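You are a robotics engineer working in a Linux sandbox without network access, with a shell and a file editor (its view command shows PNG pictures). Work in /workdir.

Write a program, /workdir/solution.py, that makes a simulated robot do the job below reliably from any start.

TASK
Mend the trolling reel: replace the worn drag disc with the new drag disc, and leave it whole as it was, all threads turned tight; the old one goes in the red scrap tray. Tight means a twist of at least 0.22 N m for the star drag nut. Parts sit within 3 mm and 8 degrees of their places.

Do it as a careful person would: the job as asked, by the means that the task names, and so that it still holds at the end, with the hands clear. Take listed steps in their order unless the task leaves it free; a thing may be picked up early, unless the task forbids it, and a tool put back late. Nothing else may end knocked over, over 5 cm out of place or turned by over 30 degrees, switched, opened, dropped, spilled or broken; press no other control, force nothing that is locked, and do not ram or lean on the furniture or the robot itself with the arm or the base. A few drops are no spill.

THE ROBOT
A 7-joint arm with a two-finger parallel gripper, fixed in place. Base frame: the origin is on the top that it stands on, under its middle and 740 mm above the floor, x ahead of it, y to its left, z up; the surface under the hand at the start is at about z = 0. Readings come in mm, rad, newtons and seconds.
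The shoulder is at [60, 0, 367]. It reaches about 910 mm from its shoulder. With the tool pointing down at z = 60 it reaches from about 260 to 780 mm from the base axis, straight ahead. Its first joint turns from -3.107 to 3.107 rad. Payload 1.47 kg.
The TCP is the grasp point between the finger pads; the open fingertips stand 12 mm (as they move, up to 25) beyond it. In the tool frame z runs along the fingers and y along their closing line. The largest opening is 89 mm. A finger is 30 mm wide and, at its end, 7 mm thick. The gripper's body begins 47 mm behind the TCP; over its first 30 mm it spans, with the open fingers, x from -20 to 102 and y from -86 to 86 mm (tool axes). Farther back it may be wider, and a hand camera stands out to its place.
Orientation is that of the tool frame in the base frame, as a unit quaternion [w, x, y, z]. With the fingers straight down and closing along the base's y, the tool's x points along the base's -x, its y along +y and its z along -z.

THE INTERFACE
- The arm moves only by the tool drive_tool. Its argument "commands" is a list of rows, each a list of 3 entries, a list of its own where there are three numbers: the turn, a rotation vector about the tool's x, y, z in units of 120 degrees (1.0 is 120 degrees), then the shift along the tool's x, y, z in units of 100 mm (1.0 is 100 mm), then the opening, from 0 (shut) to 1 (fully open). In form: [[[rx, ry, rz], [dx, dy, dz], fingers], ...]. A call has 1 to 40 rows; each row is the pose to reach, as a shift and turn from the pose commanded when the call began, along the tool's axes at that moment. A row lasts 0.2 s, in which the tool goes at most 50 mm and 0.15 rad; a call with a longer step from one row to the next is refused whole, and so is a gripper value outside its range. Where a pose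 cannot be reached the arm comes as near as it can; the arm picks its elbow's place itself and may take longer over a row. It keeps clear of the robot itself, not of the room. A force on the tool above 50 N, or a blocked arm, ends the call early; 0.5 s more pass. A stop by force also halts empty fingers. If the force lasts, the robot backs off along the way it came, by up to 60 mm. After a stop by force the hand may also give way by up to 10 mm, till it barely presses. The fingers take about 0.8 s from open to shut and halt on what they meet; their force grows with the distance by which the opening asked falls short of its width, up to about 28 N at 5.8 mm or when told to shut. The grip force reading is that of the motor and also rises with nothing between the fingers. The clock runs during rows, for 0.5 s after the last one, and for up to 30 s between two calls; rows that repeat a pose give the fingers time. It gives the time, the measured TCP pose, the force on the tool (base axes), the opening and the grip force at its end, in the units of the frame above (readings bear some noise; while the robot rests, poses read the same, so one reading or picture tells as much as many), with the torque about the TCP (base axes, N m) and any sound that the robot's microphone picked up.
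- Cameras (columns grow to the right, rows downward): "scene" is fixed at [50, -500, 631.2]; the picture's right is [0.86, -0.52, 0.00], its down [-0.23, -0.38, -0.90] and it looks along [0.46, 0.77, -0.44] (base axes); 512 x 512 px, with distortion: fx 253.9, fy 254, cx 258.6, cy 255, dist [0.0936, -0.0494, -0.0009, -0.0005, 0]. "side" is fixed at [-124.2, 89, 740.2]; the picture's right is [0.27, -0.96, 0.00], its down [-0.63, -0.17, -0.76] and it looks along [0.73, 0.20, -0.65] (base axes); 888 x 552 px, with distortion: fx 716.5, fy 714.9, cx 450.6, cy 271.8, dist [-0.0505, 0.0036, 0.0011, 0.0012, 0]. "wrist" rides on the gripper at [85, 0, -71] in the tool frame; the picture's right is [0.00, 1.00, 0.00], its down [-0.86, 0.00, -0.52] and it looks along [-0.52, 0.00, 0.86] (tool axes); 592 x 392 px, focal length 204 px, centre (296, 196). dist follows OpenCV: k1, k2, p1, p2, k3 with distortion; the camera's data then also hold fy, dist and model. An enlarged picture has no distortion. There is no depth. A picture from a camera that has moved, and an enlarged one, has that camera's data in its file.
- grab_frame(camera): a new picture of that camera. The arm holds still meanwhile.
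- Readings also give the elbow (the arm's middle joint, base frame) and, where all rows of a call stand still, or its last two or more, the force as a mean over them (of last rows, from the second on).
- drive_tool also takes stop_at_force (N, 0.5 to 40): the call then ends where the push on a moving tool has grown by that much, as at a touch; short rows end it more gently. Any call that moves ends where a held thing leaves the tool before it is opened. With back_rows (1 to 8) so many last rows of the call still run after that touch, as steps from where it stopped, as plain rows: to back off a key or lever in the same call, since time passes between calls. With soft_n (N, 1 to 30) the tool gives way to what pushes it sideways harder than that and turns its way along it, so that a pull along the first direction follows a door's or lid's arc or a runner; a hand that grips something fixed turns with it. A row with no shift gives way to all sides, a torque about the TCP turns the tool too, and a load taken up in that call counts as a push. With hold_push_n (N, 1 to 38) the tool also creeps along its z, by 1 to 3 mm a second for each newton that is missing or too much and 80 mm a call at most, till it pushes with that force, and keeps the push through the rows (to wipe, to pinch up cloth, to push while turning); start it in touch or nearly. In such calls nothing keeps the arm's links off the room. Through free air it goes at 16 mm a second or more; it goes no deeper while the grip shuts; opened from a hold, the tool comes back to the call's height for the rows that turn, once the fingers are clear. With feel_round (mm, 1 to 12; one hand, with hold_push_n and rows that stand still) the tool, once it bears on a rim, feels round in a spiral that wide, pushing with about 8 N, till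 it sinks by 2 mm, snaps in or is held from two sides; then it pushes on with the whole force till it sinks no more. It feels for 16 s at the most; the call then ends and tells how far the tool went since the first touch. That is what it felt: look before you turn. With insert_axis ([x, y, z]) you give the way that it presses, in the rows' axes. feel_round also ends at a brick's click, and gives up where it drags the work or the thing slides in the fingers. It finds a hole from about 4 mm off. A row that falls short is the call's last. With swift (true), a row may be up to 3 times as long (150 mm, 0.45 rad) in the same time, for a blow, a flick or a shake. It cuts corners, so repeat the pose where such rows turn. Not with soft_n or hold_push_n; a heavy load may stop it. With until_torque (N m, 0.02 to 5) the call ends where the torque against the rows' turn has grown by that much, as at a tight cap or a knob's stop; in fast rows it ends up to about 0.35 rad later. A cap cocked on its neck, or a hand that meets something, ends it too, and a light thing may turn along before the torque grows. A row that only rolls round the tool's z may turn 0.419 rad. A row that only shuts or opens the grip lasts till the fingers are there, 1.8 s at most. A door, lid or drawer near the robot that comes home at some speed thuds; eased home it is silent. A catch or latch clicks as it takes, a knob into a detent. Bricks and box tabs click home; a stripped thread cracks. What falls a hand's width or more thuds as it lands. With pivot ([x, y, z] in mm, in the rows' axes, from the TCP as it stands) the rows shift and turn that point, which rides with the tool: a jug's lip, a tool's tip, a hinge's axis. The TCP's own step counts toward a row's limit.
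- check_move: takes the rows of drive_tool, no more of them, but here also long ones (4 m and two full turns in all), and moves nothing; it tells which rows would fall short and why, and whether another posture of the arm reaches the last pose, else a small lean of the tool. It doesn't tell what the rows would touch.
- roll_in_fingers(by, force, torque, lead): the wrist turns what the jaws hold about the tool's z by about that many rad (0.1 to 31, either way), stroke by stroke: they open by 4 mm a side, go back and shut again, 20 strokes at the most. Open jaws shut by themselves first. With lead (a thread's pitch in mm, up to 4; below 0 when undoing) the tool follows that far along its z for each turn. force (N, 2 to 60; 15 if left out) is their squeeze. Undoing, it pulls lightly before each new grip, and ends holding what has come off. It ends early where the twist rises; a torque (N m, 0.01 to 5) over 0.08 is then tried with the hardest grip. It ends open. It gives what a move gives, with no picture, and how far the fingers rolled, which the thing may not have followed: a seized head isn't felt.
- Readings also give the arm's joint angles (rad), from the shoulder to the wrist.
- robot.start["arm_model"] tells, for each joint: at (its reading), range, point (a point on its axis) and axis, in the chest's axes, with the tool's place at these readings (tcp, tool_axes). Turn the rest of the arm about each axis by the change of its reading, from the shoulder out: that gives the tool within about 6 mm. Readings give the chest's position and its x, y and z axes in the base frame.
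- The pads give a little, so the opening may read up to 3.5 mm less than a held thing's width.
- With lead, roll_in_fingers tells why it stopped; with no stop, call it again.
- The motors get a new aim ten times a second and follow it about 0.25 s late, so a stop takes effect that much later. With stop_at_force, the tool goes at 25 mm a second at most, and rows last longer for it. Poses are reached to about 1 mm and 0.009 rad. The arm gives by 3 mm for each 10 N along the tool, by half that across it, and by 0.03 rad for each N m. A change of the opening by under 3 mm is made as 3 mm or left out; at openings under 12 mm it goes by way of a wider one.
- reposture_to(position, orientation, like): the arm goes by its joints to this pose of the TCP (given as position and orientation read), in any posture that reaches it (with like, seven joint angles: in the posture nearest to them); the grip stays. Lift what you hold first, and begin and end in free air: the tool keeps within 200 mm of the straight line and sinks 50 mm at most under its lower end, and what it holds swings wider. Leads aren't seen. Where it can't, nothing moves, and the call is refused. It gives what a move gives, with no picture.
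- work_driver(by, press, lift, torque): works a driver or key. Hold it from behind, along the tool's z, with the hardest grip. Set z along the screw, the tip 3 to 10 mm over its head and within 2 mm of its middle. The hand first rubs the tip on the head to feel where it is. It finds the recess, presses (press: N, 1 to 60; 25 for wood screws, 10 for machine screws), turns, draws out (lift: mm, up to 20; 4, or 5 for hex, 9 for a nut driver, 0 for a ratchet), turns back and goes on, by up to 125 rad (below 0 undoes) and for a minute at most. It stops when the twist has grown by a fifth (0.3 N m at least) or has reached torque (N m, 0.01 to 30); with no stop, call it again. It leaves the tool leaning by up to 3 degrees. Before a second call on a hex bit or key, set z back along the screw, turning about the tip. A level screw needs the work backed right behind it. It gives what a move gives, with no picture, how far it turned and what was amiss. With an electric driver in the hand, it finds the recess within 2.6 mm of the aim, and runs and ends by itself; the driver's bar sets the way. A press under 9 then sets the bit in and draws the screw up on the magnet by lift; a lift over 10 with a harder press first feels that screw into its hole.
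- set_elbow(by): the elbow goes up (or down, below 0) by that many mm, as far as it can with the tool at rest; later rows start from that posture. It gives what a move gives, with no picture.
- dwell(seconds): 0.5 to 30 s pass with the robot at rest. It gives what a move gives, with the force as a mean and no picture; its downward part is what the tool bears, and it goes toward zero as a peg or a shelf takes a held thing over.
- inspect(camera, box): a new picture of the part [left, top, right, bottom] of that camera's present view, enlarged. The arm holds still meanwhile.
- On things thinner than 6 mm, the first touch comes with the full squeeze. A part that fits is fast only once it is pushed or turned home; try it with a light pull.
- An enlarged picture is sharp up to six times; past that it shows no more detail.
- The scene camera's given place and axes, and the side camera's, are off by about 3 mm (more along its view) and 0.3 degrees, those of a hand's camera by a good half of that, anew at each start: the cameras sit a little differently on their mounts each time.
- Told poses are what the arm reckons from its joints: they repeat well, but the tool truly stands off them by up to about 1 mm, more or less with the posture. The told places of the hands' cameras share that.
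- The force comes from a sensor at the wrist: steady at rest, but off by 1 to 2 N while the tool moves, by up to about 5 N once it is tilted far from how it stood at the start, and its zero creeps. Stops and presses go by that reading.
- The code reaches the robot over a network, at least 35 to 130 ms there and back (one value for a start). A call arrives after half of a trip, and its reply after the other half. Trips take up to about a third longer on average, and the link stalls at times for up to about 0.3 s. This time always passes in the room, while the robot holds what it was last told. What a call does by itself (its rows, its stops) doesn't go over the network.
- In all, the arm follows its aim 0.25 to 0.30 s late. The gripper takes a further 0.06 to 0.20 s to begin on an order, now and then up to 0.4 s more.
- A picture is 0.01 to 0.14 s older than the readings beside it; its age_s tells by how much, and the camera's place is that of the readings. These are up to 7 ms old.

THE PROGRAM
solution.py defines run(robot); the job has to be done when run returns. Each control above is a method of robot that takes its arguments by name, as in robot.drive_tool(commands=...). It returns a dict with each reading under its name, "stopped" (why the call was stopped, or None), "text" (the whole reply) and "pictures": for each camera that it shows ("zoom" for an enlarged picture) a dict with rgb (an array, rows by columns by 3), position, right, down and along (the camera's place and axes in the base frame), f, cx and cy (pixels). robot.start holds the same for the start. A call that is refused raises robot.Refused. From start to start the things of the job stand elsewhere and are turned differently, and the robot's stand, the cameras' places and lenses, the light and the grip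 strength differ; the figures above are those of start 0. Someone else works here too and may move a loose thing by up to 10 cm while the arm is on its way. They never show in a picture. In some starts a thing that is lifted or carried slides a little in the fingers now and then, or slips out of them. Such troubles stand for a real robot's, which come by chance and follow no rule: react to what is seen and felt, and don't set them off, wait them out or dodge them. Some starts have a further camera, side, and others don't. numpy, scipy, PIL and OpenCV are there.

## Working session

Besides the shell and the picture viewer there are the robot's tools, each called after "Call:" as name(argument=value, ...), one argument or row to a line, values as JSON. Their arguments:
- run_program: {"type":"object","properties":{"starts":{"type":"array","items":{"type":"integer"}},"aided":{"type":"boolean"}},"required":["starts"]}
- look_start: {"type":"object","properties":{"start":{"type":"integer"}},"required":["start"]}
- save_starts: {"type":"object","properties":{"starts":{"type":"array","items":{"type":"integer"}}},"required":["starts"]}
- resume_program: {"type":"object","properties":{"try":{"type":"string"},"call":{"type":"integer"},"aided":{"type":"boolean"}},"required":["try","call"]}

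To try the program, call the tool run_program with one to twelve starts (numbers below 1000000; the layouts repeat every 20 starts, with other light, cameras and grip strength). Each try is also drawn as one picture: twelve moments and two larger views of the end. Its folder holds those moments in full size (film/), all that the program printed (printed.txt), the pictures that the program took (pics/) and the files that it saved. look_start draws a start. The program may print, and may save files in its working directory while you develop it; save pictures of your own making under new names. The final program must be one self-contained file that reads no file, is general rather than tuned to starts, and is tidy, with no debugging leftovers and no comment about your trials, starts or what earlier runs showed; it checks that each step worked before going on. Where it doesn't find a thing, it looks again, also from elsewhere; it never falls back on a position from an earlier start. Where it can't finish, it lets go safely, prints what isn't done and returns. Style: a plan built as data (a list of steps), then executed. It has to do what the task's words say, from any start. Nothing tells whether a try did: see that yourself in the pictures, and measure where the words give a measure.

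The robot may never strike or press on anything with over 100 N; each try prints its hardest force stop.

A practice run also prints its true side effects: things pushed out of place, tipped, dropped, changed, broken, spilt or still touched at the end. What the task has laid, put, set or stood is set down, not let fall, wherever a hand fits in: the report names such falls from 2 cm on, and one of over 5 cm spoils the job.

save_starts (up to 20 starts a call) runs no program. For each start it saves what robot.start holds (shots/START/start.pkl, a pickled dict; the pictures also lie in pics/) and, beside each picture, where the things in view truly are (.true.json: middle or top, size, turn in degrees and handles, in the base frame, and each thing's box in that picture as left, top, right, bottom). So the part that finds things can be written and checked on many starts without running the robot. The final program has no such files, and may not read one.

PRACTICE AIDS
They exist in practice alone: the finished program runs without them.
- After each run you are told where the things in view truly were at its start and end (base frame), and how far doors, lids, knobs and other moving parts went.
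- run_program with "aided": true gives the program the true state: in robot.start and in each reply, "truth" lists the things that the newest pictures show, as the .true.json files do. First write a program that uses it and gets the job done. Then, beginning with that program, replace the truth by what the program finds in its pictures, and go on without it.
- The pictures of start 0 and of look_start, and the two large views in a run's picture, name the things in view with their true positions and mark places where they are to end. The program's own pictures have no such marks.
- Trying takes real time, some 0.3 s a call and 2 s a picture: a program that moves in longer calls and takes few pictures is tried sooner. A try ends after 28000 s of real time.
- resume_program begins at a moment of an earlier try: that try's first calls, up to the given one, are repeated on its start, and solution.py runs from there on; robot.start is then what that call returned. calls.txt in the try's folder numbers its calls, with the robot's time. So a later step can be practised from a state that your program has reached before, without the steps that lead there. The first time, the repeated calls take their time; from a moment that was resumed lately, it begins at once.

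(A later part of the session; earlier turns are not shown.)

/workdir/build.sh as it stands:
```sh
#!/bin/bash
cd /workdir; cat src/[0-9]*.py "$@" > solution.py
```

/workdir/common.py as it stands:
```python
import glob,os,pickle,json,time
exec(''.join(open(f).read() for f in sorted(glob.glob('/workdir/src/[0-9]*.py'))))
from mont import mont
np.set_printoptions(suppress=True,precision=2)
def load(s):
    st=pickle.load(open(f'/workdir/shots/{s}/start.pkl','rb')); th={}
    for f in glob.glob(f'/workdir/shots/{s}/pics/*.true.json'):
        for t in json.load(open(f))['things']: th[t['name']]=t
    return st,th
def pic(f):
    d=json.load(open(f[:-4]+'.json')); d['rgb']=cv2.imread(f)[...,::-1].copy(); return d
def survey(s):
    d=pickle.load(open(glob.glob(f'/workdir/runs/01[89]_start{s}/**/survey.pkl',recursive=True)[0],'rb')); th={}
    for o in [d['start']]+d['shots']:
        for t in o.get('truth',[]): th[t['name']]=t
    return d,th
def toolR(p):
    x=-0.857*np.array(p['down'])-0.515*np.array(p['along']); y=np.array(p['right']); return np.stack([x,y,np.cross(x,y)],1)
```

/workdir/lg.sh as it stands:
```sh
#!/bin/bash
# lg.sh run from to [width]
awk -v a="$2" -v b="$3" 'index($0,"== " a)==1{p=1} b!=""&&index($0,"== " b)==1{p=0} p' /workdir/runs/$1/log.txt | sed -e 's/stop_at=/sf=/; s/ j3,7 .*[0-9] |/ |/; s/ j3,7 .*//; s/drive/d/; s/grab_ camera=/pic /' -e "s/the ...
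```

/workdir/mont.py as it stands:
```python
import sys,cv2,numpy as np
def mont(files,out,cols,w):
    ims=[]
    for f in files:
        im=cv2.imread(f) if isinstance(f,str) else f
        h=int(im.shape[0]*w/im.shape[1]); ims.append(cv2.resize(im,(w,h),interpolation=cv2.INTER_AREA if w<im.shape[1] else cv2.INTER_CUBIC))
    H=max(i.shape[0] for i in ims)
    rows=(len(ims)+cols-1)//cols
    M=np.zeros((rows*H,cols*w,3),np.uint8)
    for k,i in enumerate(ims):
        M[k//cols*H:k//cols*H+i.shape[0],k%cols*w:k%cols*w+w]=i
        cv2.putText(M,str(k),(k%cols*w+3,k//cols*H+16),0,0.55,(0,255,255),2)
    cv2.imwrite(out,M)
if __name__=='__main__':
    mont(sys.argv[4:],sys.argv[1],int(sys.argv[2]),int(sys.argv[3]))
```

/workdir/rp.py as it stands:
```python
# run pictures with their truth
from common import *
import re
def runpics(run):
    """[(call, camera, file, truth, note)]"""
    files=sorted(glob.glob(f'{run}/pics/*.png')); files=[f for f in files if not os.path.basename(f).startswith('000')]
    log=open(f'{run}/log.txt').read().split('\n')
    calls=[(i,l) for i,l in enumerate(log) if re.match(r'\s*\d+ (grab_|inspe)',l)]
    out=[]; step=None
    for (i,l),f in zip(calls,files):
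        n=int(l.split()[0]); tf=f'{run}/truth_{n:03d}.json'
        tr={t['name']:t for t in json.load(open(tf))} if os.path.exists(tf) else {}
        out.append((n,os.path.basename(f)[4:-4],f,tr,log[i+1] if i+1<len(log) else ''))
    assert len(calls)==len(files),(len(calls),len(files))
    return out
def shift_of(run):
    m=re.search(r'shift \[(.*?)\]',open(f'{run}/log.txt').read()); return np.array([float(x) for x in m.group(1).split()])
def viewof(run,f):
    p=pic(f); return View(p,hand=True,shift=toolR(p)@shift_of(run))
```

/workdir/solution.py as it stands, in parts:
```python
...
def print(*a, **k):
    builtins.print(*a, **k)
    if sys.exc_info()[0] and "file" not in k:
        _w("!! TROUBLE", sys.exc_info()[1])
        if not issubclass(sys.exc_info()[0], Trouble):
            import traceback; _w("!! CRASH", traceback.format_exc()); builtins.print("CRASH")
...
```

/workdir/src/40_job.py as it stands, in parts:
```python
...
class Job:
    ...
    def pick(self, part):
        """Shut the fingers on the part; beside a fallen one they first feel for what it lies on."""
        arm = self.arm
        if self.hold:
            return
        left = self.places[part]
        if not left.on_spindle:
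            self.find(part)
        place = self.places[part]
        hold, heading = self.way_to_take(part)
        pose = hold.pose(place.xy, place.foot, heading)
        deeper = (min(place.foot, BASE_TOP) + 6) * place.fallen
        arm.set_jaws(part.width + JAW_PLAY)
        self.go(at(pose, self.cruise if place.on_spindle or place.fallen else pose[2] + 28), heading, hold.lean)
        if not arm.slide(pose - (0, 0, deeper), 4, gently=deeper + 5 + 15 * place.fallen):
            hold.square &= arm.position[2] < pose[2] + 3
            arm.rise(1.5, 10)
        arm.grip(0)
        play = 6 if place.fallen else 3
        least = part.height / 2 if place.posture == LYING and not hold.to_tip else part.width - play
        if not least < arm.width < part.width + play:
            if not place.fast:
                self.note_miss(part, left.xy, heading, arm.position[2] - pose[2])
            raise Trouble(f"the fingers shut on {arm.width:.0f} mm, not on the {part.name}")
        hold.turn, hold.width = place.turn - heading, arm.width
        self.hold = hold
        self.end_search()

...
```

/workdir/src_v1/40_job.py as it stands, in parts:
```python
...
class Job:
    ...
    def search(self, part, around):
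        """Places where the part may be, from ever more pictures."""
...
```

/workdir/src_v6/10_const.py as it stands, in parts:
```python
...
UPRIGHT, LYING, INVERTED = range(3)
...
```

Call:
run_program(
  starts=[154,155,156,157,158,159,65,67],
  aided=true,
)

```text
start 154: the program ran to its end; ended at 959 s after 472 calls; force stops 0; side effects: none; picture: runs/051_start154/film.png
truly, at the start (base frame, mm): new drag disc middle [551.0, -446.0, 17.0], turned -33.0 degrees; reel spool middle [435.0, -315.0, 63.0], turned -45.0 degrees; pressure ring middle [435.0, -315.0, 82.0], turned -45.0 degrees; spacer sleeve middle [435.0, -315.0, 93.0], turned -45.0 degrees; star drag nut middle [435.0, -315.0, 107.0], turned -45.0 degrees; spindle cap middle [435.0, -315.0, 127.0], turned -45.0 degrees; red scrap tray inside top [435.0, -517.0, 4.0], turned -78.0 degrees; leaflet middle [517.0, -77.0, 133.0], turned -39.0 degrees
truly, at the end (base frame, mm): new drag disc middle [435.0, -315.0, 37.0], turned 62.0 degrees; reel spool middle [435.0, -315.0, 63.0], turned -45.0 degrees; pressure ring middle [435.0, -315.0, 82.0], turned -45.0 degrees; spacer sleeve middle [435.0, -315.0, 93.0], turned -36.0 degrees; star drag nut middle [435.0, -315.0, 107.0], turned 71.0 degrees; spindle cap middle [435.0, -315.0, 127.0], turned 28.0 degrees; worn drag disc middle [439.0, -523.0, 7.0], turned 47.0 degrees; red scrap tray inside top [437.0, -522.0, 4.0], turned -78.0 degrees; leaflet middle [517.0, -77.0, 133.0], turned -39.0 degrees; peg stand middle [551.0, -446.0, 12.0], turned -33.0 degrees; red scrap tray middle [437.0, -522.0, 11.0], turned -78.0 degrees
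take off the nut: the star drag nut slipped out of the fingers
take off the worn disc: the worn drag disc slipped out of the fingers
put the worn disc in the tray: the worn drag disc slipped out of the fingers
screw the nut tight: the star drag nut slipped out of the fingers
screw the nut tight: the fingers shut on 8 mm, not on the star drag nut
screw the nut tight: the nut slid past its thread, so it is upside down
push on the cap: the spindle cap slipped out of the fingers
push on the cap: the fingers shut on 8 mm, not on the spindle cap
The reel is mended.

start 155: the program ran to its end; ended at 659 s after 337 calls; force stops 0; side effects: none; picture: runs/051_start155/film.png
truly, at the start (base frame, mm): new drag disc middle [455.0, 239.0, 17.0], turned -21.0 degrees; reel spool middle [280.0, 285.0, 63.0], turned 0.0 degrees; pressure ring middle [280.0, 285.0, 82.0], turned 0.0 degrees; spacer sleeve middle [280.0, 285.0, 93.0], turned 0.0 degrees; star drag nut middle [280.0, 285.0, 107.0], turned 0.0 degrees; spindle cap middle [280.0, 285.0, 127.0], turned 0.0 degrees; red scrap tray inside top [623.0, 312.0, 4.0], turned -33.0 degrees; leaflet middle [180.0, 497.0, 133.0], turned 2.0 degrees; peg stand middle [455.0, 239.0, 12.0], turned -21.0 degrees
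truly, at the end (base frame, mm): new drag disc middle [280.0, 285.0, 37.0], turned -119.0 degrees; reel spool middle [280.0, 285.0, 63.0], turned 1.0 degrees; pressure ring middle [280.0, 285.0, 82.0], turned 1.0 degrees; spacer sleeve middle [280.0, 285.0, 93.0], turned 0.0 degrees; star drag nut middle [280.0, 285.0, 107.0], turned 62.0 degrees; spindle cap middle [280.0, 285.0, 127.0], turned 2.0 degrees; worn drag disc middle [615.0, 315.0, 7.0], turned 91.0 degrees; red scrap tray inside top [608.0, 324.0, 4.0], turned -33.0 degrees; leaflet middle [180.0, 497.0, 133.0], turned 2.0 degrees; peg stand middle [455.0, 239.0, 12.0], turned -21.0 degrees; red scrap tray middle [608.0, 324.0, 11.0], turned -33.0 degrees
put the worn disc in the tray: the worn drag disc slipped out of the fingers
put the worn disc in the tray: the fingers shut on 0 mm, not on the worn drag disc
fit the pressure ring: the pressure ring slipped out of the fingers
fit the pressure ring: the fingers shut on 10 mm, not on the pressure ring
The reel is mended.

start 156: the program ran to its end; ended at 619 s after 318 calls; force stops 0; side effects: none; picture: runs/051_start156/film.png
truly, at the start (base frame, mm): new drag disc middle [493.0, 345.0, 17.0], turned 28.0 degrees; reel spool middle [330.0, 285.0, 63.0], turned 0.0 degrees; pressure ring middle [330.0, 285.0, 82.0], turned 0.0 degrees; spacer sleeve middle [330.0, 285.0, 93.0], turned 0.0 degrees; star drag nut middle [330.0, 285.0, 107.0], turned 0.0 degrees; spindle cap middle [330.0, 285.0, 127.0], turned 0.0 degrees; red scrap tray inside top [685.0, 317.0, 4.0], turned -22.0 degrees; leaflet middle [282.0, 555.0, 133.0], turned -2.0 degrees
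truly, at the end (base frame, mm): new drag disc middle [330.0, 285.0, 37.0], turned 111.0 degrees; reel spool middle [330.0, 285.0, 63.0], turned 0.0 degrees; pressure ring middle [330.0, 285.0, 82.0], turned -20.0 degrees; spacer sleeve middle [330.0, 285.0, 93.0], turned -1.0 degrees; star drag nut middle [330.0, 285.0, 107.0], turned 52.0 degrees; spindle cap middle [330.0, 285.0, 127.0], turned 0.0 degrees; worn drag disc middle [690.0, 318.0, 7.0], turned -10.0 degrees; red scrap tray inside top [689.0, 316.0, 4.0], turned -22.0 degrees; peg stand middle [493.0, 345.0, 12.0], turned 28.0 degrees; leaflet middle [282.0, 555.0, 133.0], turned -2.0 degrees
put the worn disc in the tray: the worn drag disc slipped out of the fingers
fit the pressure ring: the fingers shut on 0 mm, not on the pressure ring
The reel is mended.

start 157: the program ran to its end; ended at 858 s after 363 calls; force stops 0; side effects: none; picture: runs/051_start157/film.png
truly, at the start (base frame, mm): new drag disc middle [518.0, 211.0, 17.0], turned 4.0 degrees; reel spool middle [330.0, 285.0, 63.0], turned 0.0 degrees; pressure ring middle [330.0, 285.0, 82.0], turned 0.0 degrees; spacer sleeve middle [330.0, 285.0, 93.0], turned 0.0 degrees; star drag nut middle [330.0, 285.0, 107.0], turned 0.0 degrees; spindle cap middle [330.0, 285.0, 127.0], turned 0.0 degrees; red scrap tray inside top [639.0, 233.0, 4.0], turned -8.0 degrees; peg stand middle [518.0, 211.0, 12.0], turned 4.0 degrees; red scrap tray middle [639.0, 233.0, 11.0], turned -8.0 degrees
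truly, at the end (base frame, mm): 
take off the sleeve: the spacer sleeve slipped out of the fingers
put the worn disc in the tray: the worn drag disc slipped out of the fingers
put the worn disc in the tray: the tray is not to be seen
put the worn disc in the tray: the tray is not to be seen
put the worn disc in the tray: the tray is not to be seen
put the worn disc in the tray: the tray is not to be seen
put the worn disc in the tray: the tray is not to be seen
put the worn disc in the tray: the tray is not to be seen
put the worn disc in the tray: the tray is not to be seen
put the worn disc in the tray: the tray is not to be seen
Not done: put the worn disc in the tray; fit the new disc; fit the spool; turn the spool as it was; fit the pressure ring; fit the sleeve; see that the spool has not turned; screw the nut tight; push on the cap; move the hand clear

start 158: the program ran to its end; ended at 612 s after 322 calls; force stops 0; side effects: none; picture: runs/051_start158/film.png
truly, at the start (base frame, mm): new drag disc middle [567.0, 274.0, 17.0], turned 8.0 degrees; reel spool middle [380.0, 285.0, 63.0], turned 0.0 degrees; pressure ring middle [380.0, 285.0, 82.0], turned 0.0 degrees; spacer sleeve middle [380.0, 285.0, 93.0], turned 0.0 degrees; star drag nut middle [380.0, 285.0, 107.0], turned 0.0 degrees; spindle cap middle [380.0, 285.0, 127.0], turned 0.0 degrees; red scrap tray inside top [702.0, 189.0, 4.0], turned 29.0 degrees; peg stand middle [567.0, 274.0, 12.0], turned 8.0 degrees
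truly, at the end (base frame, mm): new drag disc middle [381.0, 285.0, 37.0], turned 67.0 degrees; reel spool middle [380.0, 285.0, 63.0], turned 0.0 degrees; pressure ring middle [380.0, 285.0, 82.0], turned 0.0 degrees; spacer sleeve middle [380.0, 285.0, 93.0], turned 0.0 degrees; star drag nut middle [380.0, 285.0, 107.0], turned 48.0 degrees; spindle cap middle [380.0, 285.0, 127.0], turned 0.0 degrees; worn drag disc middle [701.0, 188.0, 7.0], turned -47.0 degrees; red scrap tray inside top [699.0, 187.0, 4.0], turned 29.0 degrees; leaflet middle [354.0, 538.0, 133.0], turned 4.0 degrees; peg stand middle [567.0, 274.0, 12.0], turned 8.0 degrees; red scrap tray middle [699.0, 187.0, 11.0], turned 29.0 degrees
put the worn disc in the tray: the worn drag disc slipped out of the fingers
fit the spool: the fingers shut on 0 mm, not on the reel spool
The reel is mended.

start 159: the program ran to its end; ended at 598 s after 307 calls; force stops 0; side effects: none; picture: runs/051_start159/film.png
truly, at the start (base frame, mm): new drag disc middle [425.0, 168.0, 17.0], turned 36.0 degrees; reel spool middle [280.0, 235.0, 63.0], turned 0.0 degrees; pressure ring middle [280.0, 235.0, 82.0], turned 0.0 degrees; spacer sleeve middle [280.0, 235.0, 93.0], turned 0.0 degrees; star drag nut middle [280.0, 235.0, 107.0], turned 0.0 degrees; spindle cap middle [280.0, 235.0, 127.0], turned 0.0 degrees; red scrap tray inside top [644.0, 207.0, 4.0], turned -3.0 degrees; leaflet middle [341.0, 455.0, 133.0], turned -1.0 degrees; peg stand middle [425.0, 168.0, 12.0], turned 36.0 degrees
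truly, at the end (base frame, mm): new drag disc middle [280.0, 235.0, 37.0], turned 29.0 degrees; reel spool middle [280.0, 235.0, 63.0], turned 0.0 degrees; pressure ring middle [280.0, 235.0, 82.0], turned 0.0 degrees; spacer sleeve middle [280.0, 235.0, 93.0], turned 0.0 degrees; star drag nut middle [280.0, 235.0, 107.0], turned 39.0 degrees; spindle cap middle [280.0, 235.0, 127.0], turned 0.0 degrees; worn drag disc middle [634.0, 217.0, 7.0], turned 139.0 degrees; red scrap tray inside top [645.0, 207.0, 4.0], turned -3.0 degrees; leaflet middle [341.0, 455.0, 133.0], turned -1.0 degrees; peg stand middle [425.0, 168.0, 12.0], turned 36.0 degrees
put the worn disc in the tray: the worn drag disc slipped out of the fingers
put the worn disc in the tray: the fingers shut on 0 mm, not on the worn drag disc
The reel is mended.

start 65: the program ran to its end; ended at 719 s after 353 calls; force stops 0; side effects: none; picture: runs/051_start65/film.png
truly, at the start (base frame, mm): new drag disc middle [558.0, 307.0, 17.0], turned -8.0 degrees; reel spool middle [380.0, 285.0, 63.0], turned 0.0 degrees; pressure ring middle [380.0, 285.0, 82.0], turned 0.0 degrees; spacer sleeve middle [380.0, 285.0, 93.0], turned 0.0 degrees; star drag nut middle [380.0, 285.0, 107.0], turned 0.0 degrees; spindle cap middle [380.0, 285.0, 127.0], turned 0.0 degrees; red scrap tray inside top [561.0, 131.0, 4.0], turned 27.0 degrees
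truly, at the end (base frame, mm): new drag disc middle [380.0, 285.0, 37.0], turned 19.0 degrees; reel spool middle [380.0, 285.0, 63.0], turned 0.0 degrees; pressure ring middle [381.0, 285.0, 82.0], turned -36.0 degrees; spacer sleeve middle [380.0, 285.0, 93.0], turned 32.0 degrees; star drag nut middle [380.0, 285.0, 107.0], turned 56.0 degrees; spindle cap middle [380.0, 285.0, 127.0], turned 0.0 degrees; worn drag disc middle [562.0, 135.0, 7.0], turned -23.0 degrees; red scrap tray inside top [565.0, 132.0, 4.0], turned 27.0 degrees; leaflet middle [447.0, 506.0, 133.0], turned -7.0 degrees; peg stand middle [558.0, 307.0, 12.0], turned -8.0 degrees; red scrap tray middle [565.0, 132.0, 11.0], turned 27.0 degrees
take off the sleeve: the spacer sleeve slipped out of the fingers
take off the sleeve: the fingers shut on 10 mm, not on the spacer sleeve
put the worn disc in the tray: the worn drag disc slipped out of the fingers
fit the pressure ring: the fingers shut on 0 mm, not on the pressure ring
The reel is mended.

start 67: the program ran to its end; ended at 663 s after 351 calls; force stops 0; side effects: none; picture: runs/051_start67/film.png
truly, at the start (base frame, mm): new drag disc middle [502.0, 336.0, 17.0], turned -18.0 degrees; reel spool middle [330.0, 285.0, 63.0], turned 0.0 degrees; pressure ring middle [330.0, 285.0, 82.0], turned 0.0 degrees; spacer sleeve middle [330.0, 285.0, 93.0], turned 0.0 degrees; star drag nut middle [330.0, 285.0, 107.0], turned 0.0 degrees; spindle cap middle [330.0, 285.0, 127.0], turned 0.0 degrees; red scrap tray inside top [695.0, 225.0, 4.0], turned 14.0 degrees
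truly, at the end (base frame, mm): new drag disc middle [330.0, 285.0, 37.0], turned 52.0 degrees; reel spool middle [330.0, 285.0, 63.0], turned 0.0 degrees; pressure ring middle [330.0, 285.0, 82.0], turned -36.0 degrees; spacer sleeve middle [330.0, 285.0, 93.0], turned 0.0 degrees; star drag nut middle [330.0, 285.0, 107.0], turned 113.0 degrees; spindle cap middle [330.0, 285.0, 127.0], turned 16.0 degrees; worn drag disc middle [687.0, 230.0, 7.0], turned 43.0 degrees; red scrap tray inside top [695.0, 226.0, 4.0], turned 13.0 degrees; leaflet middle [263.0, 551.0, 133.0], turned 6.0 degrees; peg stand middle [502.0, 336.0, 12.0], turned -18.0 degrees
take off the pressure ring: the pressure ring slipped out of the fingers
put the worn disc in the tray: the worn drag disc slipped out of the fingers
put the worn disc in the tray: the fingers shut on 0 mm, not on the worn drag disc
screw the nut tight: the star drag nut slipped out of the fingers
The reel is mended.
```

```bash
cd /workdir && ./lg.sh 051_start157 "put the worn" "" 230 | head -34 | sed -E 's/pic wrist \|.*(worn[^;]*);.*/pic \1/' | cut -c1-150; python3 - <<'EOF'
from common import *
from rp import runpics
import re
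log=open('runs/051_start157/log.txt').read()
n0=int(re.search(r'== put the worn disc in the tray\n\s*(\d+)',log).group(1))
R=[(n,f) for n,cam,f,tr,nx in runpics('runs/051_start157') if n>=n0][:9]
ims=[]
for n,f in R:
    im=cv2.imread(f)[:260]; cv2.putText(im,str(n),(5,20),0,0.7,(255,255,255),2); ims.append(im)
cv2.imwrite('v/m.png',np.vstack([np.hstack(ims[i:i+3]) for i in range(0,len(ims),3)]))
EOF
```

```text
== put the worn disc in the tray
 141 d13  t299 p[607.6,224.3,210.7] F[-0.1,-0.3,0.3] Tz0.00 w47.2
 142 pic wrist | 
   TRAY [638.5 232.9] 171
 143 d13  t303 p[648.4,222.1,112.5] F[-0.3,0.1,-0.2] Tz-0.01 w47.2
 144 d1  t304 p[648.3,222.1,112.4] F[-0.4,0.3,-0.1] Tz0.00 w60.1
 145 d1  t305 p[648.3,222.1,112.3] F[-0.3,0.3,-0.1] Tz0.00 w0.0
   DROP in tray
 146 d1  t306 p[648.3,222.0,112.3] F[-0.3,0.3,-0.1] Tz-0.01 w0.0
!! TROUBLE the worn drag disc slipped out of the fingers
 147 pic wrist | 
 148 d1  t307 p[648.3,222.0,112.3] F[-0.2,0.2,-0.2] Tz-0.01 w14.0
 149 d11 sf=15 t310 p[648.5,222.9,166.0] F[-0.5,0.1,0.1] Tz0.00 w14.0
 150 d10  t313 p[583.7,202.2,165.9] F[0.3,-0.3,-0.1] Tz0.00 w88.5
 151 pic wrist | 
   SPOT worn drag disc 3.21 (array([665., 245.]), 0.0, 0)
   FOUND worn drag disc [665.3 244.8] foot 0.0 turn 0 posture 0
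   HEADING 81 (bearing 22) [ 0.   0.  21.8]
 152 d10  t316 p[665.6,244.9,164.9] F[-0.6,0.1,0.1] Tz0.00 w60.5
 153 d36 sf=4 t323 p[665.3,244.2,29.1] F[0.1,0.3,0.5] Tz0.00 w60.5
 154 d7 sf=4 t325 p[665.9,244.6,24.8] F[0.0,0.2,1.0] Tz0.00 w60.5 | stop 6: force; [line]
 155 d1 sf=10 t326 p[665.2,244.6,26.0] F[0.0,0.3,0.1] Tz0.00 w60.5
 156 d1  t332 p[665.5,244.5,26.7] F[-0.4,1.0,2.8] Tz0.02 w51.5
 157 d29 sf=10 t338 p[665.3,244.7,170.1] F[-0.4,0.7,-0.8] Tz0.00 w51.5
 158 d13  t341 p[615.6,223.5,209.9] F[-0.2,0.2,-0.5] Tz0.00 w51.5
 159 pic wrist | 
 160 d5  t343 p[635.0,231.3,269.4] F[0.1,0.3,-0.5] Tz-0.01 w51.5
 161 pic wrist | 
 162 d18  t347 p[635.7,232.1,270.4] F[-0.3,0.3,-0.5] Tz0.00 w51.5
 163 pic wrist | 
 164 d35  t355 p[635.7,231.6,269.7] F[-0.2,-0.4,-0.3] Tz0.00 w51.5
 165 pic wrist | 
 166 d22  t360 p[635.1,231.2,380.2] F[-0.3,0.0,-0.7] Tz-0.01 w51.5
 167 pic wrist | 
```

View /workdir/v/m.png

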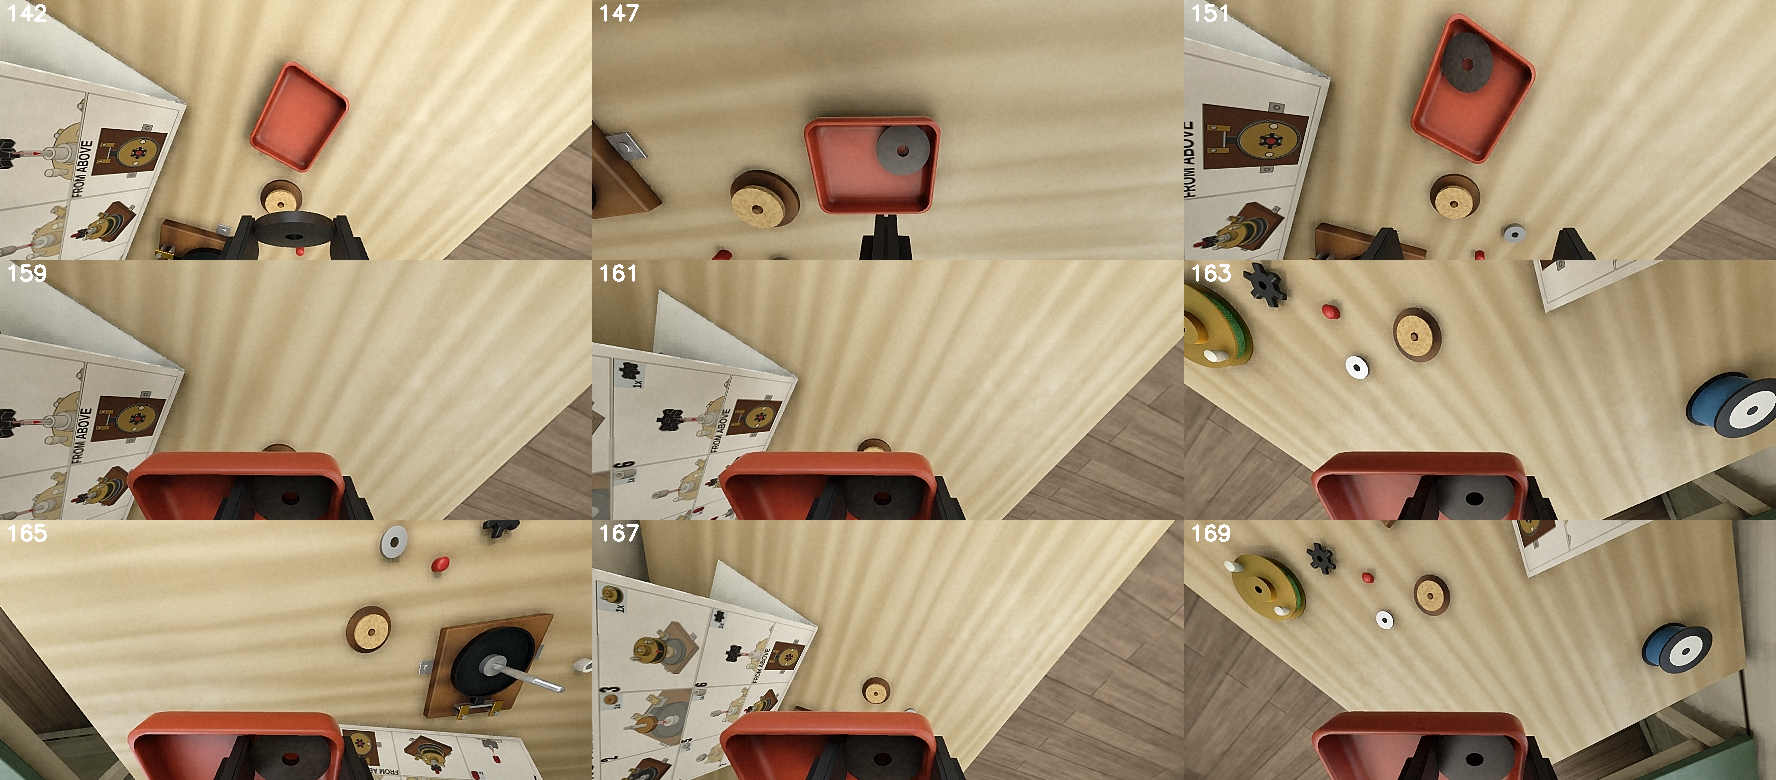

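```bash
cd /workdir && python3 - <<'EOF'
def sub(path, old, new, n=1):
    s = open(path).read()
    assert s.count(old) == n, (path, old, s.count(old))
    open(path, "w").write(s.replace(old, new))
J = "src/40_job.py"
sub(J, '''        play = 6 if place.fallen else 3
        least = part.height / 2 if place.posture == LYING and not hold.to_tip else part.width - play
        if not least < arm.width < part.width + play:
''', '''        least = part.height / 2 if place.posture == LYING and not hold.to_tip else part.width - 3 - 3 * place.fallen
        if not least < arm.width < part.width + 3:
''')
EOF
awk 'length>120' src/*.py
for s in 156 65; do echo "--- $s"; ./lg.sh 051_start$s "fit the pressure" "fit the sleeve" 130 | grep -v "pic " | head -16; done; echo; ./lg.sh 051_start158 "fit the spool" "turn the" 130 | grep -v "pic " | head -14; grep -h "shut on" runs/04[19]*/printed.txt runs/05*/printed.txt | sed 's/.*shut on//' | sort | uniq -c | sort -rn | head -20
```

```text
--- 156
== fit the pressure ring
 179 d6  t380 p[453.4,218.6,164.2] F[0.0,-0.3,0.0] Tz0.00 w89.0
   SPOT pressure ring 1.88 (array([514., 252.]), 0.0, 0)
   FOUND pressure ring [513.7 252.6] foot 0.0 turn 0 posture 0
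   HEADING 29 (bearing 29) [ 0.   0.  22.1]
 181 d7  t382 p[513.6,253.1,53.4] F[0.0,-0.4,0.0] Tz0.00 w44.8
 182 d9 sf=4 t385 p[513.5,252.8,26.4] F[-0.1,-0.1,-0.4] Tz0.01 w44.8
 183 d1  t386 p[513.5,252.9,26.5] F[0.0,-0.2,-0.3] Tz0.00 w0.0
!! TROUBLE the fingers shut on 0 mm, not on the pressure ring
 185 d1  t388 p[513.5,252.9,26.4] F[-0.2,-0.1,-0.4] Tz0.00 w14.1
 186 d28 sf=15 t394 p[513.9,253.0,165.7] F[0.3,-0.1,-0.1] Tz0.00 w14.1
 187 d3  t395 p[452.1,218.7,165.4] F[0.0,-0.1,-0.2] Tz0.00 w89.0
   SPOT pressure ring 0.03 (array([516., 245.]), 0.0, 0)
 189 d7  t398 p[513.8,252.6,269.8] F[0.1,-0.5,0.2] Tz0.01 w89.0
   SPOT pressure ring 1.70 (array([466., 273.]), 0.0, 0)
 191 d5  t399 p[407.8,234.0,165.4] F[0.0,-0.5,-0.1] Tz0.01 w89.0
--- 65
== fit the pressure ring
 214 d11  t474 p[134.1,317.5,164.8] F[0.1,0.3,-0.2] Tz-0.01 w88.8
   SPOT pressure ring 1.91 (array([196., 284.]), 0.0, 0)
   FOUND pressure ring [196.  284.5] foot 0.0 turn 0 posture 0
   HEADING 64 (bearing 64) [ 0.   0.  22.1]
 216 d18  t479 p[196.0,285.2,54.1] F[0.0,0.2,-0.2] Tz-0.01 w45.1
 217 d9 sf=4 t481 p[197.0,285.2,25.6] F[0.1,0.3,-0.3] Tz-0.01 w45.1
 218 d1  t482 p[195.7,285.0,26.0] F[0.2,0.4,-0.3] Tz-0.02 w0.0
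!! TROUBLE the fingers shut on 0 mm, not on the pressure ring
 220 d1  t484 p[195.7,285.0,26.0] F[0.2,0.1,-0.4] Tz-0.01 w13.9
 221 d28 sf=15 t490 p[195.8,284.4,164.4] F[0.1,0.0,-0.5] Tz-0.02 w13.9
 222 d14  t494 p[260.2,256.0,165.5] F[-0.3,0.4,-0.3] Tz-0.02 w88.8
   SPOT pressure ring 0.03 (array([180., 286.]), 0.0, 0)
 224 d18  t498 p[196.0,284.8,269.4] F[0.1,0.1,-0.1] Tz-0.02 w88.8
   SPOT pressure ring 1.62 (array([110., 319.]), 0.0, 0)
 226 d12  t501 p[162.6,272.2,164.6] F[0.0,0.3,-0.1] Tz-0.01 w88.8

== fit the spool
 166 d8  t344 p[465.3,40.1,164.7] F[-0.2,-0.5,0.4] Tz0.02 w88.8
   SPOT reel spool 2.94 (array([515.,  46.]), 0.0, 0)
   FOUND reel spool [514.9  45.7] foot 0.0 turn 5 posture 0
   HEADING 5 (bearing 6) [ 0.   0.  29.5]
 168 d7  t346 p[514.7,46.0,80.6] F[-0.2,-0.4,0.4] Tz0.02 w50.0
 169 d9 sf=4 t349 p[514.7,46.0,52.4] F[-0.3,-0.6,0.0] Tz0.03 w50.0
 170 d1  t350 p[514.7,46.0,52.4] F[-0.3,-0.7,0.0] Tz0.03 w0.0
!! TROUBLE the fingers shut on 0 mm, not on the reel spool
 172 d1  t351 p[514.7,46.0,52.3] F[-0.3,-0.4,-0.1] Tz0.02 w14.1
 173 d23 sf=15 t356 p[514.8,46.0,165.0] F[-0.3,-0.7,0.2] Tz0.02 w14.1
 174 d3  t358 p[464.9,41.1,164.8] F[-0.5,-0.7,0.2] Tz0.02 w88.8
   SPOT reel spool 0.07 (array([542.,  42.]), 0.0, 0)
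 176 d7  t360 p[514.8,45.9,269.5] F[-0.5,-0.6,0.1] Tz0.02 w88.8
     12  0 mm, not on the worn drag disc
     12  0 mm, not on the reel spool
      8  10 mm, not on the spacer sleeve
      8  0 mm, not on the star drag nut
      4  8 mm, not on the star drag nut
      4  10 mm, not on the pressure ring
      3  8 mm, not on the spindle cap
      3  32 mm, not on the new drag disc
      3  0 mm, not on the spacer sleeve
      2  0 mm, not on the pressure ring
      1  31 mm, not on the new drag disc
      1  10 mm, not on the reel spool
      1  0 mm, not on the spindle cap
```

```bash
cd /workdir && ./build.sh && cp -r src src_v7 && python3 -c "import solution" && (python3 -m pyflakes solution.py 2>&1 | head; python3 -m pycodestyle --max-line-length=120 solution.py 2>&1 | head -5); grep -n "open(\|pickle\|truth\|import " solution.py; python3 - <<'EOF'
import re
s=open('/workdir/solution.py').read()
names=set(re.findall(r'^\s*def (\w+)',s,re.M))|set(re.findall(r'\b([A-Z][A-Z_]{2,})\b',s))
print([n for n in names if len(re.findall(r'\b'+n+r'\b',s))<2])
EOF
wc -l solution.py
```

```text
python3.13: No module named pyflakes
python3.13: No module named pycodestyle
7:from contextlib import suppress
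8:from dataclasses import dataclass, replace
9:from itertools import chain, product
11:import cv2
12:import numpy as np
13:from scipy import ndimage
14:from scipy.spatial.transform import Rotation
['BORDER_REPLICATE', 'carried', 'INTER_LINEAR', 'ZXY']
1417 solution.py
```

Call:
run_program(
  starts=[200,201,202,203,204,205,206,207,208,209,210,211],
)

```text
start 200: the program ran to its end; ended at 529 s after 281 calls; force stops 0; side effects: none; picture: runs/052_start200/film.png
truly, at the start (base frame, mm): new drag disc middle [502.0, 216.0, 17.0], turned -30.0 degrees; reel spool middle [380.0, 285.0, 63.0], turned 0.0 degrees; pressure ring middle [380.0, 285.0, 82.0], turned 0.0 degrees; spacer sleeve middle [380.0, 285.0, 93.0], turned 0.0 degrees; star drag nut middle [380.0, 285.0, 107.0], turned 0.0 degrees; spindle cap middle [380.0, 285.0, 127.0], turned 0.0 degrees; red scrap tray inside top [692.0, 269.0, 4.0], turned -23.0 degrees; leaflet middle [480.0, 503.0, 133.0], turned -16.0 degrees; peg stand middle [502.0, 216.0, 12.0], turned -30.0 degrees
truly, at the end (base frame, mm): new drag disc middle [380.0, 285.0, 37.0], turned -120.0 degrees; reel spool middle [380.0, 285.0, 63.0], turned 0.0 degrees; pressure ring middle [381.0, 285.0, 82.0], turned 0.0 degrees; spacer sleeve middle [380.0, 285.0, 93.0], turned 0.0 degrees; star drag nut middle [380.0, 285.0, 107.0], turned 59.0 degrees; spindle cap middle [380.0, 285.0, 127.0], turned 0.0 degrees; worn drag disc middle [692.0, 273.0, 7.0], turned 117.0 degrees; red scrap tray inside top [692.0, 269.0, 4.0], turned -23.0 degrees; leaflet middle [480.0, 503.0, 133.0], turned -16.0 degrees; peg stand middle [502.0, 216.0, 12.0], turned -30.0 degrees; red scrap tray middle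 [692.0, 269.0, 11.0], turned -23.0 degrees
The reel is mended.

start 201: the program ran to its end; ended at 561 s after 294 calls; force stops 0; side effects: none; picture: runs/052_start201/film.png
truly, at the start (base frame, mm): new drag disc middle [536.0, 239.0, 17.0], turned 3.0 degrees; reel spool middle [330.0, 285.0, 63.0], turned 0.0 degrees; pressure ring middle [330.0, 285.0, 82.0], turned 0.0 degrees; spacer sleeve middle [330.0, 285.0, 93.0], turned 0.0 degrees; star drag nut middle [330.0, 285.0, 107.0], turned 0.0 degrees; spindle cap middle [330.0, 285.0, 127.0], turned 0.0 degrees; red scrap tray inside top [667.0, 361.0, 4.0], turned -3.0 degrees; peg stand middle [536.0, 239.0, 12.0], turned 3.0 degrees
truly, at the end (base frame, mm): new drag disc middle [330.0, 285.0, 37.0], turned -114.0 degrees; reel spool middle [330.0, 285.0, 63.0], turned 0.0 degrees; pressure ring middle [330.0, 285.0, 82.0], turned 0.0 degrees; spacer sleeve middle [330.0, 285.0, 93.0], turned 0.0 degrees; star drag nut middle [330.0, 285.0, 107.0], turned 60.0 degrees; spindle cap middle [330.0, 285.0, 127.0], turned 1.0 degrees; worn drag disc middle [667.0, 364.0, 7.0], turned 129.0 degrees; red scrap tray inside top [667.0, 361.0, 4.0], turned -3.0 degrees; leaflet middle [352.0, 506.0, 133.0], turned 1.0 degrees; peg stand middle [535.0, 239.0, 12.0], turned 3.0 degrees
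The reel is mended.

start 202: the program ran to its end; ended at 636 s after 331 calls; force stops 0; side effects: none; picture: runs/052_start202/film.png
truly, at the start (base frame, mm): new drag disc middle [274.0, -542.0, 17.0], turned -85.0 degrees; reel spool middle [285.0, -330.0, 63.0], turned -90.0 degrees; pressure ring middle [285.0, -330.0, 82.0], turned -90.0 degrees; spacer sleeve middle [285.0, -330.0, 93.0], turned -90.0 degrees; star drag nut middle [285.0, -330.0, 107.0], turned -90.0 degrees; spindle cap middle [285.0, -330.0, 127.0], turned -90.0 degrees; red scrap tray inside top [214.0, -694.0, 4.0], turned -76.0 degrees; leaflet middle [507.0, -312.0, 133.0], turned -79.0 degrees; peg stand middle [274.0, -542.0, 12.0], turned -85.0 degrees; red scrap tray middle [214.0, -694.0, 11.0], turned -76.0 degrees
truly, at the end (base frame, mm): new drag disc middle [285.0, -331.0, 37.0], turned -58.0 degrees; reel spool middle [285.0, -330.0, 63.0], turned -89.0 degrees; pressure ring middle [285.0, -330.0, 82.0], turned -90.0 degrees; spacer sleeve middle [285.0, -330.0, 93.0], turned -111.0 degrees; star drag nut middle [285.0, -330.0, 107.0], turned -35.0 degrees; spindle cap middle [285.0, -330.0, 127.0], turned -90.0 degrees; worn drag disc middle [213.0, -696.0, 7.0], turned -126.0 degrees; red scrap tray inside top [214.0, -694.0, 4.0], turned -76.0 degrees; leaflet middle [507.0, -312.0, 133.0], turned -79.0 degrees; peg stand middle [274.0, -542.0, 12.0], turned -85.0 degrees
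fit the spool: the reel spool slipped out of the fingers
fit the pressure ring: the pressure ring slipped out of the fingers
The reel is mended.

start 203: the program ran to its end; ended at 579 s after 298 calls; force stops 0; side effects: none; picture: runs/052_start203/film.png
truly, at the start (base frame, mm): new drag disc middle [230.0, -495.0, 17.0], turned -106.0 degrees; reel spool middle [285.0, -330.0, 63.0], turned -90.0 degrees; pressure ring middle [285.0, -330.0, 82.0], turned -90.0 degrees; spacer sleeve middle [285.0, -330.0, 93.0], turned -90.0 degrees; star drag nut middle [285.0, -330.0, 107.0], turned -90.0 degrees; spindle cap middle [285.0, -330.0, 127.0], turned -90.0 degrees; red scrap tray inside top [267.0, -670.0, 4.0], turned -69.0 degrees; peg stand middle [230.0, -495.0, 12.0], turned -106.0 degrees
truly, at the end (base frame, mm): new drag disc middle [285.0, -330.0, 37.0], turned -179.0 degrees; reel spool middle [285.0, -330.0, 63.0], turned -90.0 degrees; pressure ring middle [285.0, -330.0, 82.0], turned -95.0 degrees; spacer sleeve middle [285.0, -330.0, 93.0], turned -97.0 degrees; star drag nut middle [285.0, -330.0, 107.0], turned -31.0 degrees; spindle cap middle [285.0, -330.0, 127.0], turned -90.0 degrees; worn drag disc middle [266.0, -670.0, 7.0], turned -150.0 degrees; red scrap tray inside top [267.0, -670.0, 4.0], turned -69.0 degrees; leaflet middle [543.0, -305.0, 133.0], turned -93.0 degrees; peg stand middle [230.0, -495.0, 12.0], turned -106.0 degrees; red scrap tray middle [267.0, -670.0, 11.0], turned -69.0 degrees
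The reel is mended.

start 204: the program ran to its end; ended at 568 s after 290 calls; force stops 0; side effects: none; picture: runs/052_start204/film.png
truly, at the start (base frame, mm): new drag disc middle [511.0, 120.0, 17.0], turned -12.0 degrees; reel spool middle [330.0, 185.0, 63.0], turned 0.0 degrees; pressure ring middle [330.0, 185.0, 82.0], turned 0.0 degrees; spacer sleeve middle [330.0, 185.0, 93.0], turned 0.0 degrees; star drag nut middle [330.0, 185.0, 107.0], turned 0.0 degrees; spindle cap middle [330.0, 185.0, 127.0], turned 0.0 degrees; red scrap tray inside top [663.0, 278.0, 4.0], turned 15.0 degrees; peg stand middle [511.0, 120.0, 12.0], turned -12.0 degrees
truly, at the end (base frame, mm): new drag disc middle [330.0, 185.0, 37.0], turned 23.0 degrees; reel spool middle [330.0, 185.0, 63.0], turned 0.0 degrees; pressure ring middle [330.0, 185.0, 82.0], turned 0.0 degrees; spacer sleeve middle [330.0, 185.0, 93.0], turned 111.0 degrees; star drag nut middle [330.0, 185.0, 107.0], turned 59.0 degrees; spindle cap middle [330.0, 185.0, 127.0], turned 0.0 degrees; worn drag disc middle [662.0, 281.0, 7.0], turned 68.0 degrees; red scrap tray inside top [663.0, 278.0, 4.0], turned 15.0 degrees; peg stand middle [511.0, 120.0, 12.0], turned -12.0 degrees; leaflet middle [365.0, 473.0, 133.0], turned -1.0 degrees
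fit the sleeve: the fingers shut on 0 mm, not on the spacer sleeve
The reel is mended.

start 205: the program ran to its end; ended at 609 s after 304 calls; force stops 0; side effects: none; picture: runs/052_start205/film.png
truly, at the start (base frame, mm): new drag disc middle [558.0, 307.0, 17.0], turned -8.0 degrees; reel spool middle [380.0, 285.0, 63.0], turned 0.0 degrees; pressure ring middle [380.0, 285.0, 82.0], turned 0.0 degrees; spacer sleeve middle [380.0, 285.0, 93.0], turned 0.0 degrees; star drag nut middle [380.0, 285.0, 107.0], turned 0.0 degrees; spindle cap middle [380.0, 285.0, 127.0], turned 0.0 degrees; red scrap tray inside top [561.0, 131.0, 4.0], turned 27.0 degrees
truly, at the end (base frame, mm): new drag disc middle [380.0, 285.0, 37.0], turned 2.0 degrees; reel spool middle [380.0, 285.0, 63.0], turned 0.0 degrees; pressure ring middle [380.0, 285.0, 82.0], turned 0.0 degrees; spacer sleeve middle [380.0, 285.0, 93.0], turned 0.0 degrees; star drag nut middle [380.0, 285.0, 107.0], turned 58.0 degrees; spindle cap middle [380.0, 285.0, 127.0], turned 2.0 degrees; worn drag disc middle [563.0, 130.0, 7.0], turned -17.0 degrees; red scrap tray inside top [561.0, 131.0, 4.0], turned 27.0 degrees; leaflet middle [447.0, 506.0, 133.0], turned -7.0 degrees; peg stand middle [558.0, 307.0, 12.0], turned -8.0 degrees; red scrap tray middle [561.0, 131.0, 11.0], turned 27.0 degrees
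The reel is mended.

start 206: the program ran to its end; ended at 611 s after 314 calls; force stops 0; side effects: none; picture: runs/052_start206/film.png
truly, at the start (base frame, mm): new drag disc middle [184.0, 627.0, 17.0], turned 58.0 degrees; reel spool middle [102.0, 506.0, 63.0], turned 45.0 degrees; pressure ring middle [102.0, 506.0, 82.0], turned 45.0 degrees; spacer sleeve middle [102.0, 506.0, 93.0], turned 45.0 degrees; star drag nut middle [102.0, 506.0, 107.0], turned 45.0 degrees; spindle cap middle [102.0, 506.0, 127.0], turned 45.0 degrees; red scrap tray inside top [344.0, 558.0, 4.0], turned 38.0 degrees; leaflet middle [-112.0, 633.0, 133.0], turned 56.0 degrees
truly, at the end (base frame, mm): new drag disc middle [103.0, 505.0, 37.0], turned 139.0 degrees; reel spool middle [102.0, 505.0, 63.0], turned 45.0 degrees; pressure ring middle [103.0, 506.0, 82.0], turned 45.0 degrees; spacer sleeve middle [103.0, 506.0, 93.0], turned 44.0 degrees; star drag nut middle [102.0, 506.0, 107.0], turned 147.0 degrees; spindle cap middle [102.0, 506.0, 127.0], turned 46.0 degrees; worn drag disc middle [343.0, 561.0, 7.0], turned 131.0 degrees; red scrap tray inside top [344.0, 558.0, 4.0], turned 38.0 degrees; leaflet middle [-112.0, 633.0, 133.0], turned 56.0 degrees; peg stand middle [184.0, 627.0, 12.0], turned 58.0 degrees; red scrap tray middle [344.0, 558.0, 11.0], turned 38.0 degrees
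screw the nut tight: the fingers shut on 0 mm, not on the star drag nut
The reel is mended.

start 207: the program ran to its end; ended at 590 s after 309 calls; force stops 0; side effects: none; picture: runs/052_start207/film.png
truly, at the start (base frame, mm): new drag disc middle [502.0, 336.0, 17.0], turned -18.0 degrees; reel spool middle [330.0, 285.0, 63.0], turned 0.0 degrees; pressure ring middle [330.0, 285.0, 82.0], turned 0.0 degrees; spacer sleeve middle [330.0, 285.0, 93.0], turned 0.0 degrees; star drag nut middle [330.0, 285.0, 107.0], turned 0.0 degrees; spindle cap middle [330.0, 285.0, 127.0], turned 0.0 degrees; red scrap tray inside top [695.0, 225.0, 4.0], turned 14.0 degrees; leaflet middle [263.0, 551.0, 133.0], turned 6.0 degrees
truly, at the end (base frame, mm): new drag disc middle [330.0, 285.0, 37.0], turned 65.0 degrees; reel spool middle [330.0, 285.0, 63.0], turned 0.0 degrees; pressure ring middle [330.0, 285.0, 82.0], turned 0.0 degrees; spacer sleeve middle [330.0, 285.0, 93.0], turned -1.0 degrees; star drag nut middle [330.0, 285.0, 107.0], turned 31.0 degrees; spindle cap middle [330.0, 285.0, 127.0], turned 1.0 degrees; worn drag disc middle [695.0, 229.0, 7.0], turned 70.0 degrees; red scrap tray inside top [696.0, 225.0, 4.0], turned 14.0 degrees; leaflet middle [263.0, 551.0, 133.0], turned 6.0 degrees; peg stand middle [502.0, 336.0, 12.0], turned -18.0 degrees
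The reel is mended.

start 208: the program ran to its end; ended at 761 s after 372 calls; force stops 0; side effects: none; picture: runs/052_start208/film.png
truly, at the start (base frame, mm): new drag disc middle [499.0, 121.0, 17.0], turned 32.0 degrees; reel spool middle [330.0, 185.0, 63.0], turned 0.0 degrees; pressure ring middle [330.0, 185.0, 82.0], turned 0.0 degrees; spacer sleeve middle [330.0, 185.0, 93.0], turned 0.0 degrees; star drag nut middle [330.0, 185.0, 107.0], turned 0.0 degrees; spindle cap middle [330.0, 185.0, 127.0], turned 0.0 degrees; red scrap tray inside top [674.0, 106.0, 4.0], turned 8.0 degrees; peg stand middle [499.0, 121.0, 12.0], turned 32.0 degrees; leaflet middle [405.0, 458.0, 133.0], turned 2.0 degrees
truly, at the end (base frame, mm): reel spool middle [330.0, 185.0, 63.0], turned -1.0 degrees; pressure ring middle [330.0, 185.0, 82.0], turned -7.0 degrees; star drag nut middle [330.0, 185.0, 107.0], turned -64.0 degrees; spindle cap middle [330.0, 185.0, 127.0], turned 0.0 degrees; worn drag disc middle [675.0, 109.0, 7.0], turned 79.0 degrees; red scrap tray inside top [674.0, 106.0, 4.0], turned 8.0 degrees; peg stand middle [499.0, 121.0, 12.0], turned 32.0 degrees; leaflet middle [405.0, 458.0, 133.0], turned 2.0 degrees
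take off the nut: stopped in row 15: the held thing left the tool; the commanded pose is now the measured one
take off the pressure ring: the pressure ring slipped out of the fingers
fit the pressure ring: the pressure ring slipped out of the fingers
screw the nut tight: the nut slid past its thread, so it is upside down
The reel is mended.

start 209: the program ran to its end; ended at 579 s after 294 calls; force stops 0; side effects: none; picture: runs/052_start209/film.png
truly, at the start (base frame, mm): new drag disc middle [499.0, 171.0, 17.0], turned 12.0 degrees; reel spool middle [330.0, 235.0, 63.0], turned 0.0 degrees; pressure ring middle [330.0, 235.0, 82.0], turned 0.0 degrees; spacer sleeve middle [330.0, 235.0, 93.0], turned 0.0 degrees; star drag nut middle [330.0, 235.0, 107.0], turned 0.0 degrees; spindle cap middle [330.0, 235.0, 127.0], turned 0.0 degrees; red scrap tray inside top [705.0, 286.0, 4.0], turned 9.0 degrees; peg stand middle [499.0, 171.0, 12.0], turned 12.0 degrees
truly, at the end (base frame, mm): new drag disc middle [330.0, 235.0, 37.0], turned 8.0 degrees; reel spool middle [331.0, 235.0, 63.0], turned 0.0 degrees; pressure ring middle [330.0, 235.0, 82.0], turned -5.0 degrees; spacer sleeve middle [331.0, 235.0, 93.0], turned -7.0 degrees; star drag nut middle [330.0, 235.0, 107.0], turned 50.0 degrees; spindle cap middle [330.0, 235.0, 127.0], turned 0.0 degrees; worn drag disc middle [707.0, 288.0, 7.0], turned 87.0 degrees; red scrap tray inside top [705.0, 286.0, 4.0], turned 9.0 degrees; peg stand middle [499.0, 171.0, 12.0], turned 12.0 degrees; leaflet middle [459.0, 490.0, 133.0], turned -5.0 degrees
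The reel is mended.

start 210: the program ran to its end; ended at 577 s after 301 calls; force stops 0; side effects: none; picture: runs/052_start210/film.png
truly, at the start (base frame, mm): new drag disc middle [312.0, 344.0, 17.0], turned -107.0 degrees; reel spool middle [285.0, 570.0, 63.0], turned -90.0 degrees; pressure ring middle [285.0, 570.0, 82.0], turned -90.0 degrees; spacer sleeve middle [285.0, 570.0, 93.0], turned -90.0 degrees; star drag nut middle [285.0, 570.0, 107.0], turned -90.0 degrees; spindle cap middle [285.0, 570.0, 127.0], turned -90.0 degrees; red scrap tray inside top [403.0, 227.0, 4.0], turned -94.0 degrees; red scrap tray middle [403.0, 227.0, 11.0], turned -94.0 degrees; peg stand middle [312.0, 344.0, 12.0], turned -107.0 degrees; leaflet middle [574.0, 540.0, 133.0], turned -89.0 degrees; bulk line spool middle [540.0, 10.0, 27.0], turned -90.0 degrees
truly, at the end (base frame, mm): new drag disc middle [285.0, 570.0, 37.0], turned -93.0 degrees; reel spool middle [285.0, 570.0, 63.0], turned -90.0 degrees; pressure ring middle [286.0, 570.0, 82.0], turned -90.0 degrees; spacer sleeve middle [286.0, 570.0, 93.0], turned -90.0 degrees; star drag nut middle [285.0, 570.0, 107.0], turned 19.0 degrees; spindle cap middle [285.0, 570.0, 127.0], turned -90.0 degrees; worn drag disc middle [407.0, 227.0, 7.0], turned 110.0 degrees; red scrap tray inside top [403.0, 227.0, 4.0], turned -94.0 degrees; leaflet middle [574.0, 540.0, 133.0], turned -89.0 degrees; peg stand middle [312.0, 344.0, 12.0], turned -107.0 degrees
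The reel is mended.

start 211: the program ran to its end; ended at 569 s after 302 calls; force stops 0; side effects: none; picture: runs/052_start211/film.png
truly, at the start (base frame, mm): new drag disc middle [496.0, 332.0, 17.0], turned -27.0 degrees; reel spool middle [330.0, 285.0, 63.0], turned 0.0 degrees; pressure ring middle [330.0, 285.0, 82.0], turned 0.0 degrees; spacer sleeve middle [330.0, 285.0, 93.0], turned 0.0 degrees; star drag nut middle [330.0, 285.0, 107.0], turned 0.0 degrees; spindle cap middle [330.0, 285.0, 127.0], turned 0.0 degrees; red scrap tray inside top [665.0, 301.0, 4.0], turned 3.0 degrees; peg stand middle [496.0, 332.0, 12.0], turned -27.0 degrees; leaflet middle [348.0, 523.0, 133.0], turned -9.0 degrees; red scrap tray middle [665.0, 301.0, 11.0], turned 3.0 degrees
truly, at the end (base frame, mm): new drag disc middle [330.0, 285.0, 37.0], turned -3.0 degrees; reel spool middle [330.0, 285.0, 63.0], turned 0.0 degrees; pressure ring middle [330.0, 285.0, 82.0], turned 0.0 degrees; spacer sleeve middle [330.0, 285.0, 93.0], turned 0.0 degrees; star drag nut middle [330.0, 285.0, 107.0], turned 55.0 degrees; spindle cap middle [330.0, 285.0, 127.0], turned 0.0 degrees; worn drag disc middle [664.0, 304.0, 7.0], turned 120.0 degrees; red scrap tray inside top [665.0, 301.0, 4.0], turned 3.0 degrees; leaflet middle [348.0, 523.0, 133.0], turned -9.0 degrees; peg stand middle [496.0, 332.0, 12.0], turned -27.0 degrees; red scrap tray middle [665.0, 301.0, 11.0], turned 3.0 degrees
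fit the spool: the fingers shut on 0 mm, not on the reel spool
The reel is mended.
```

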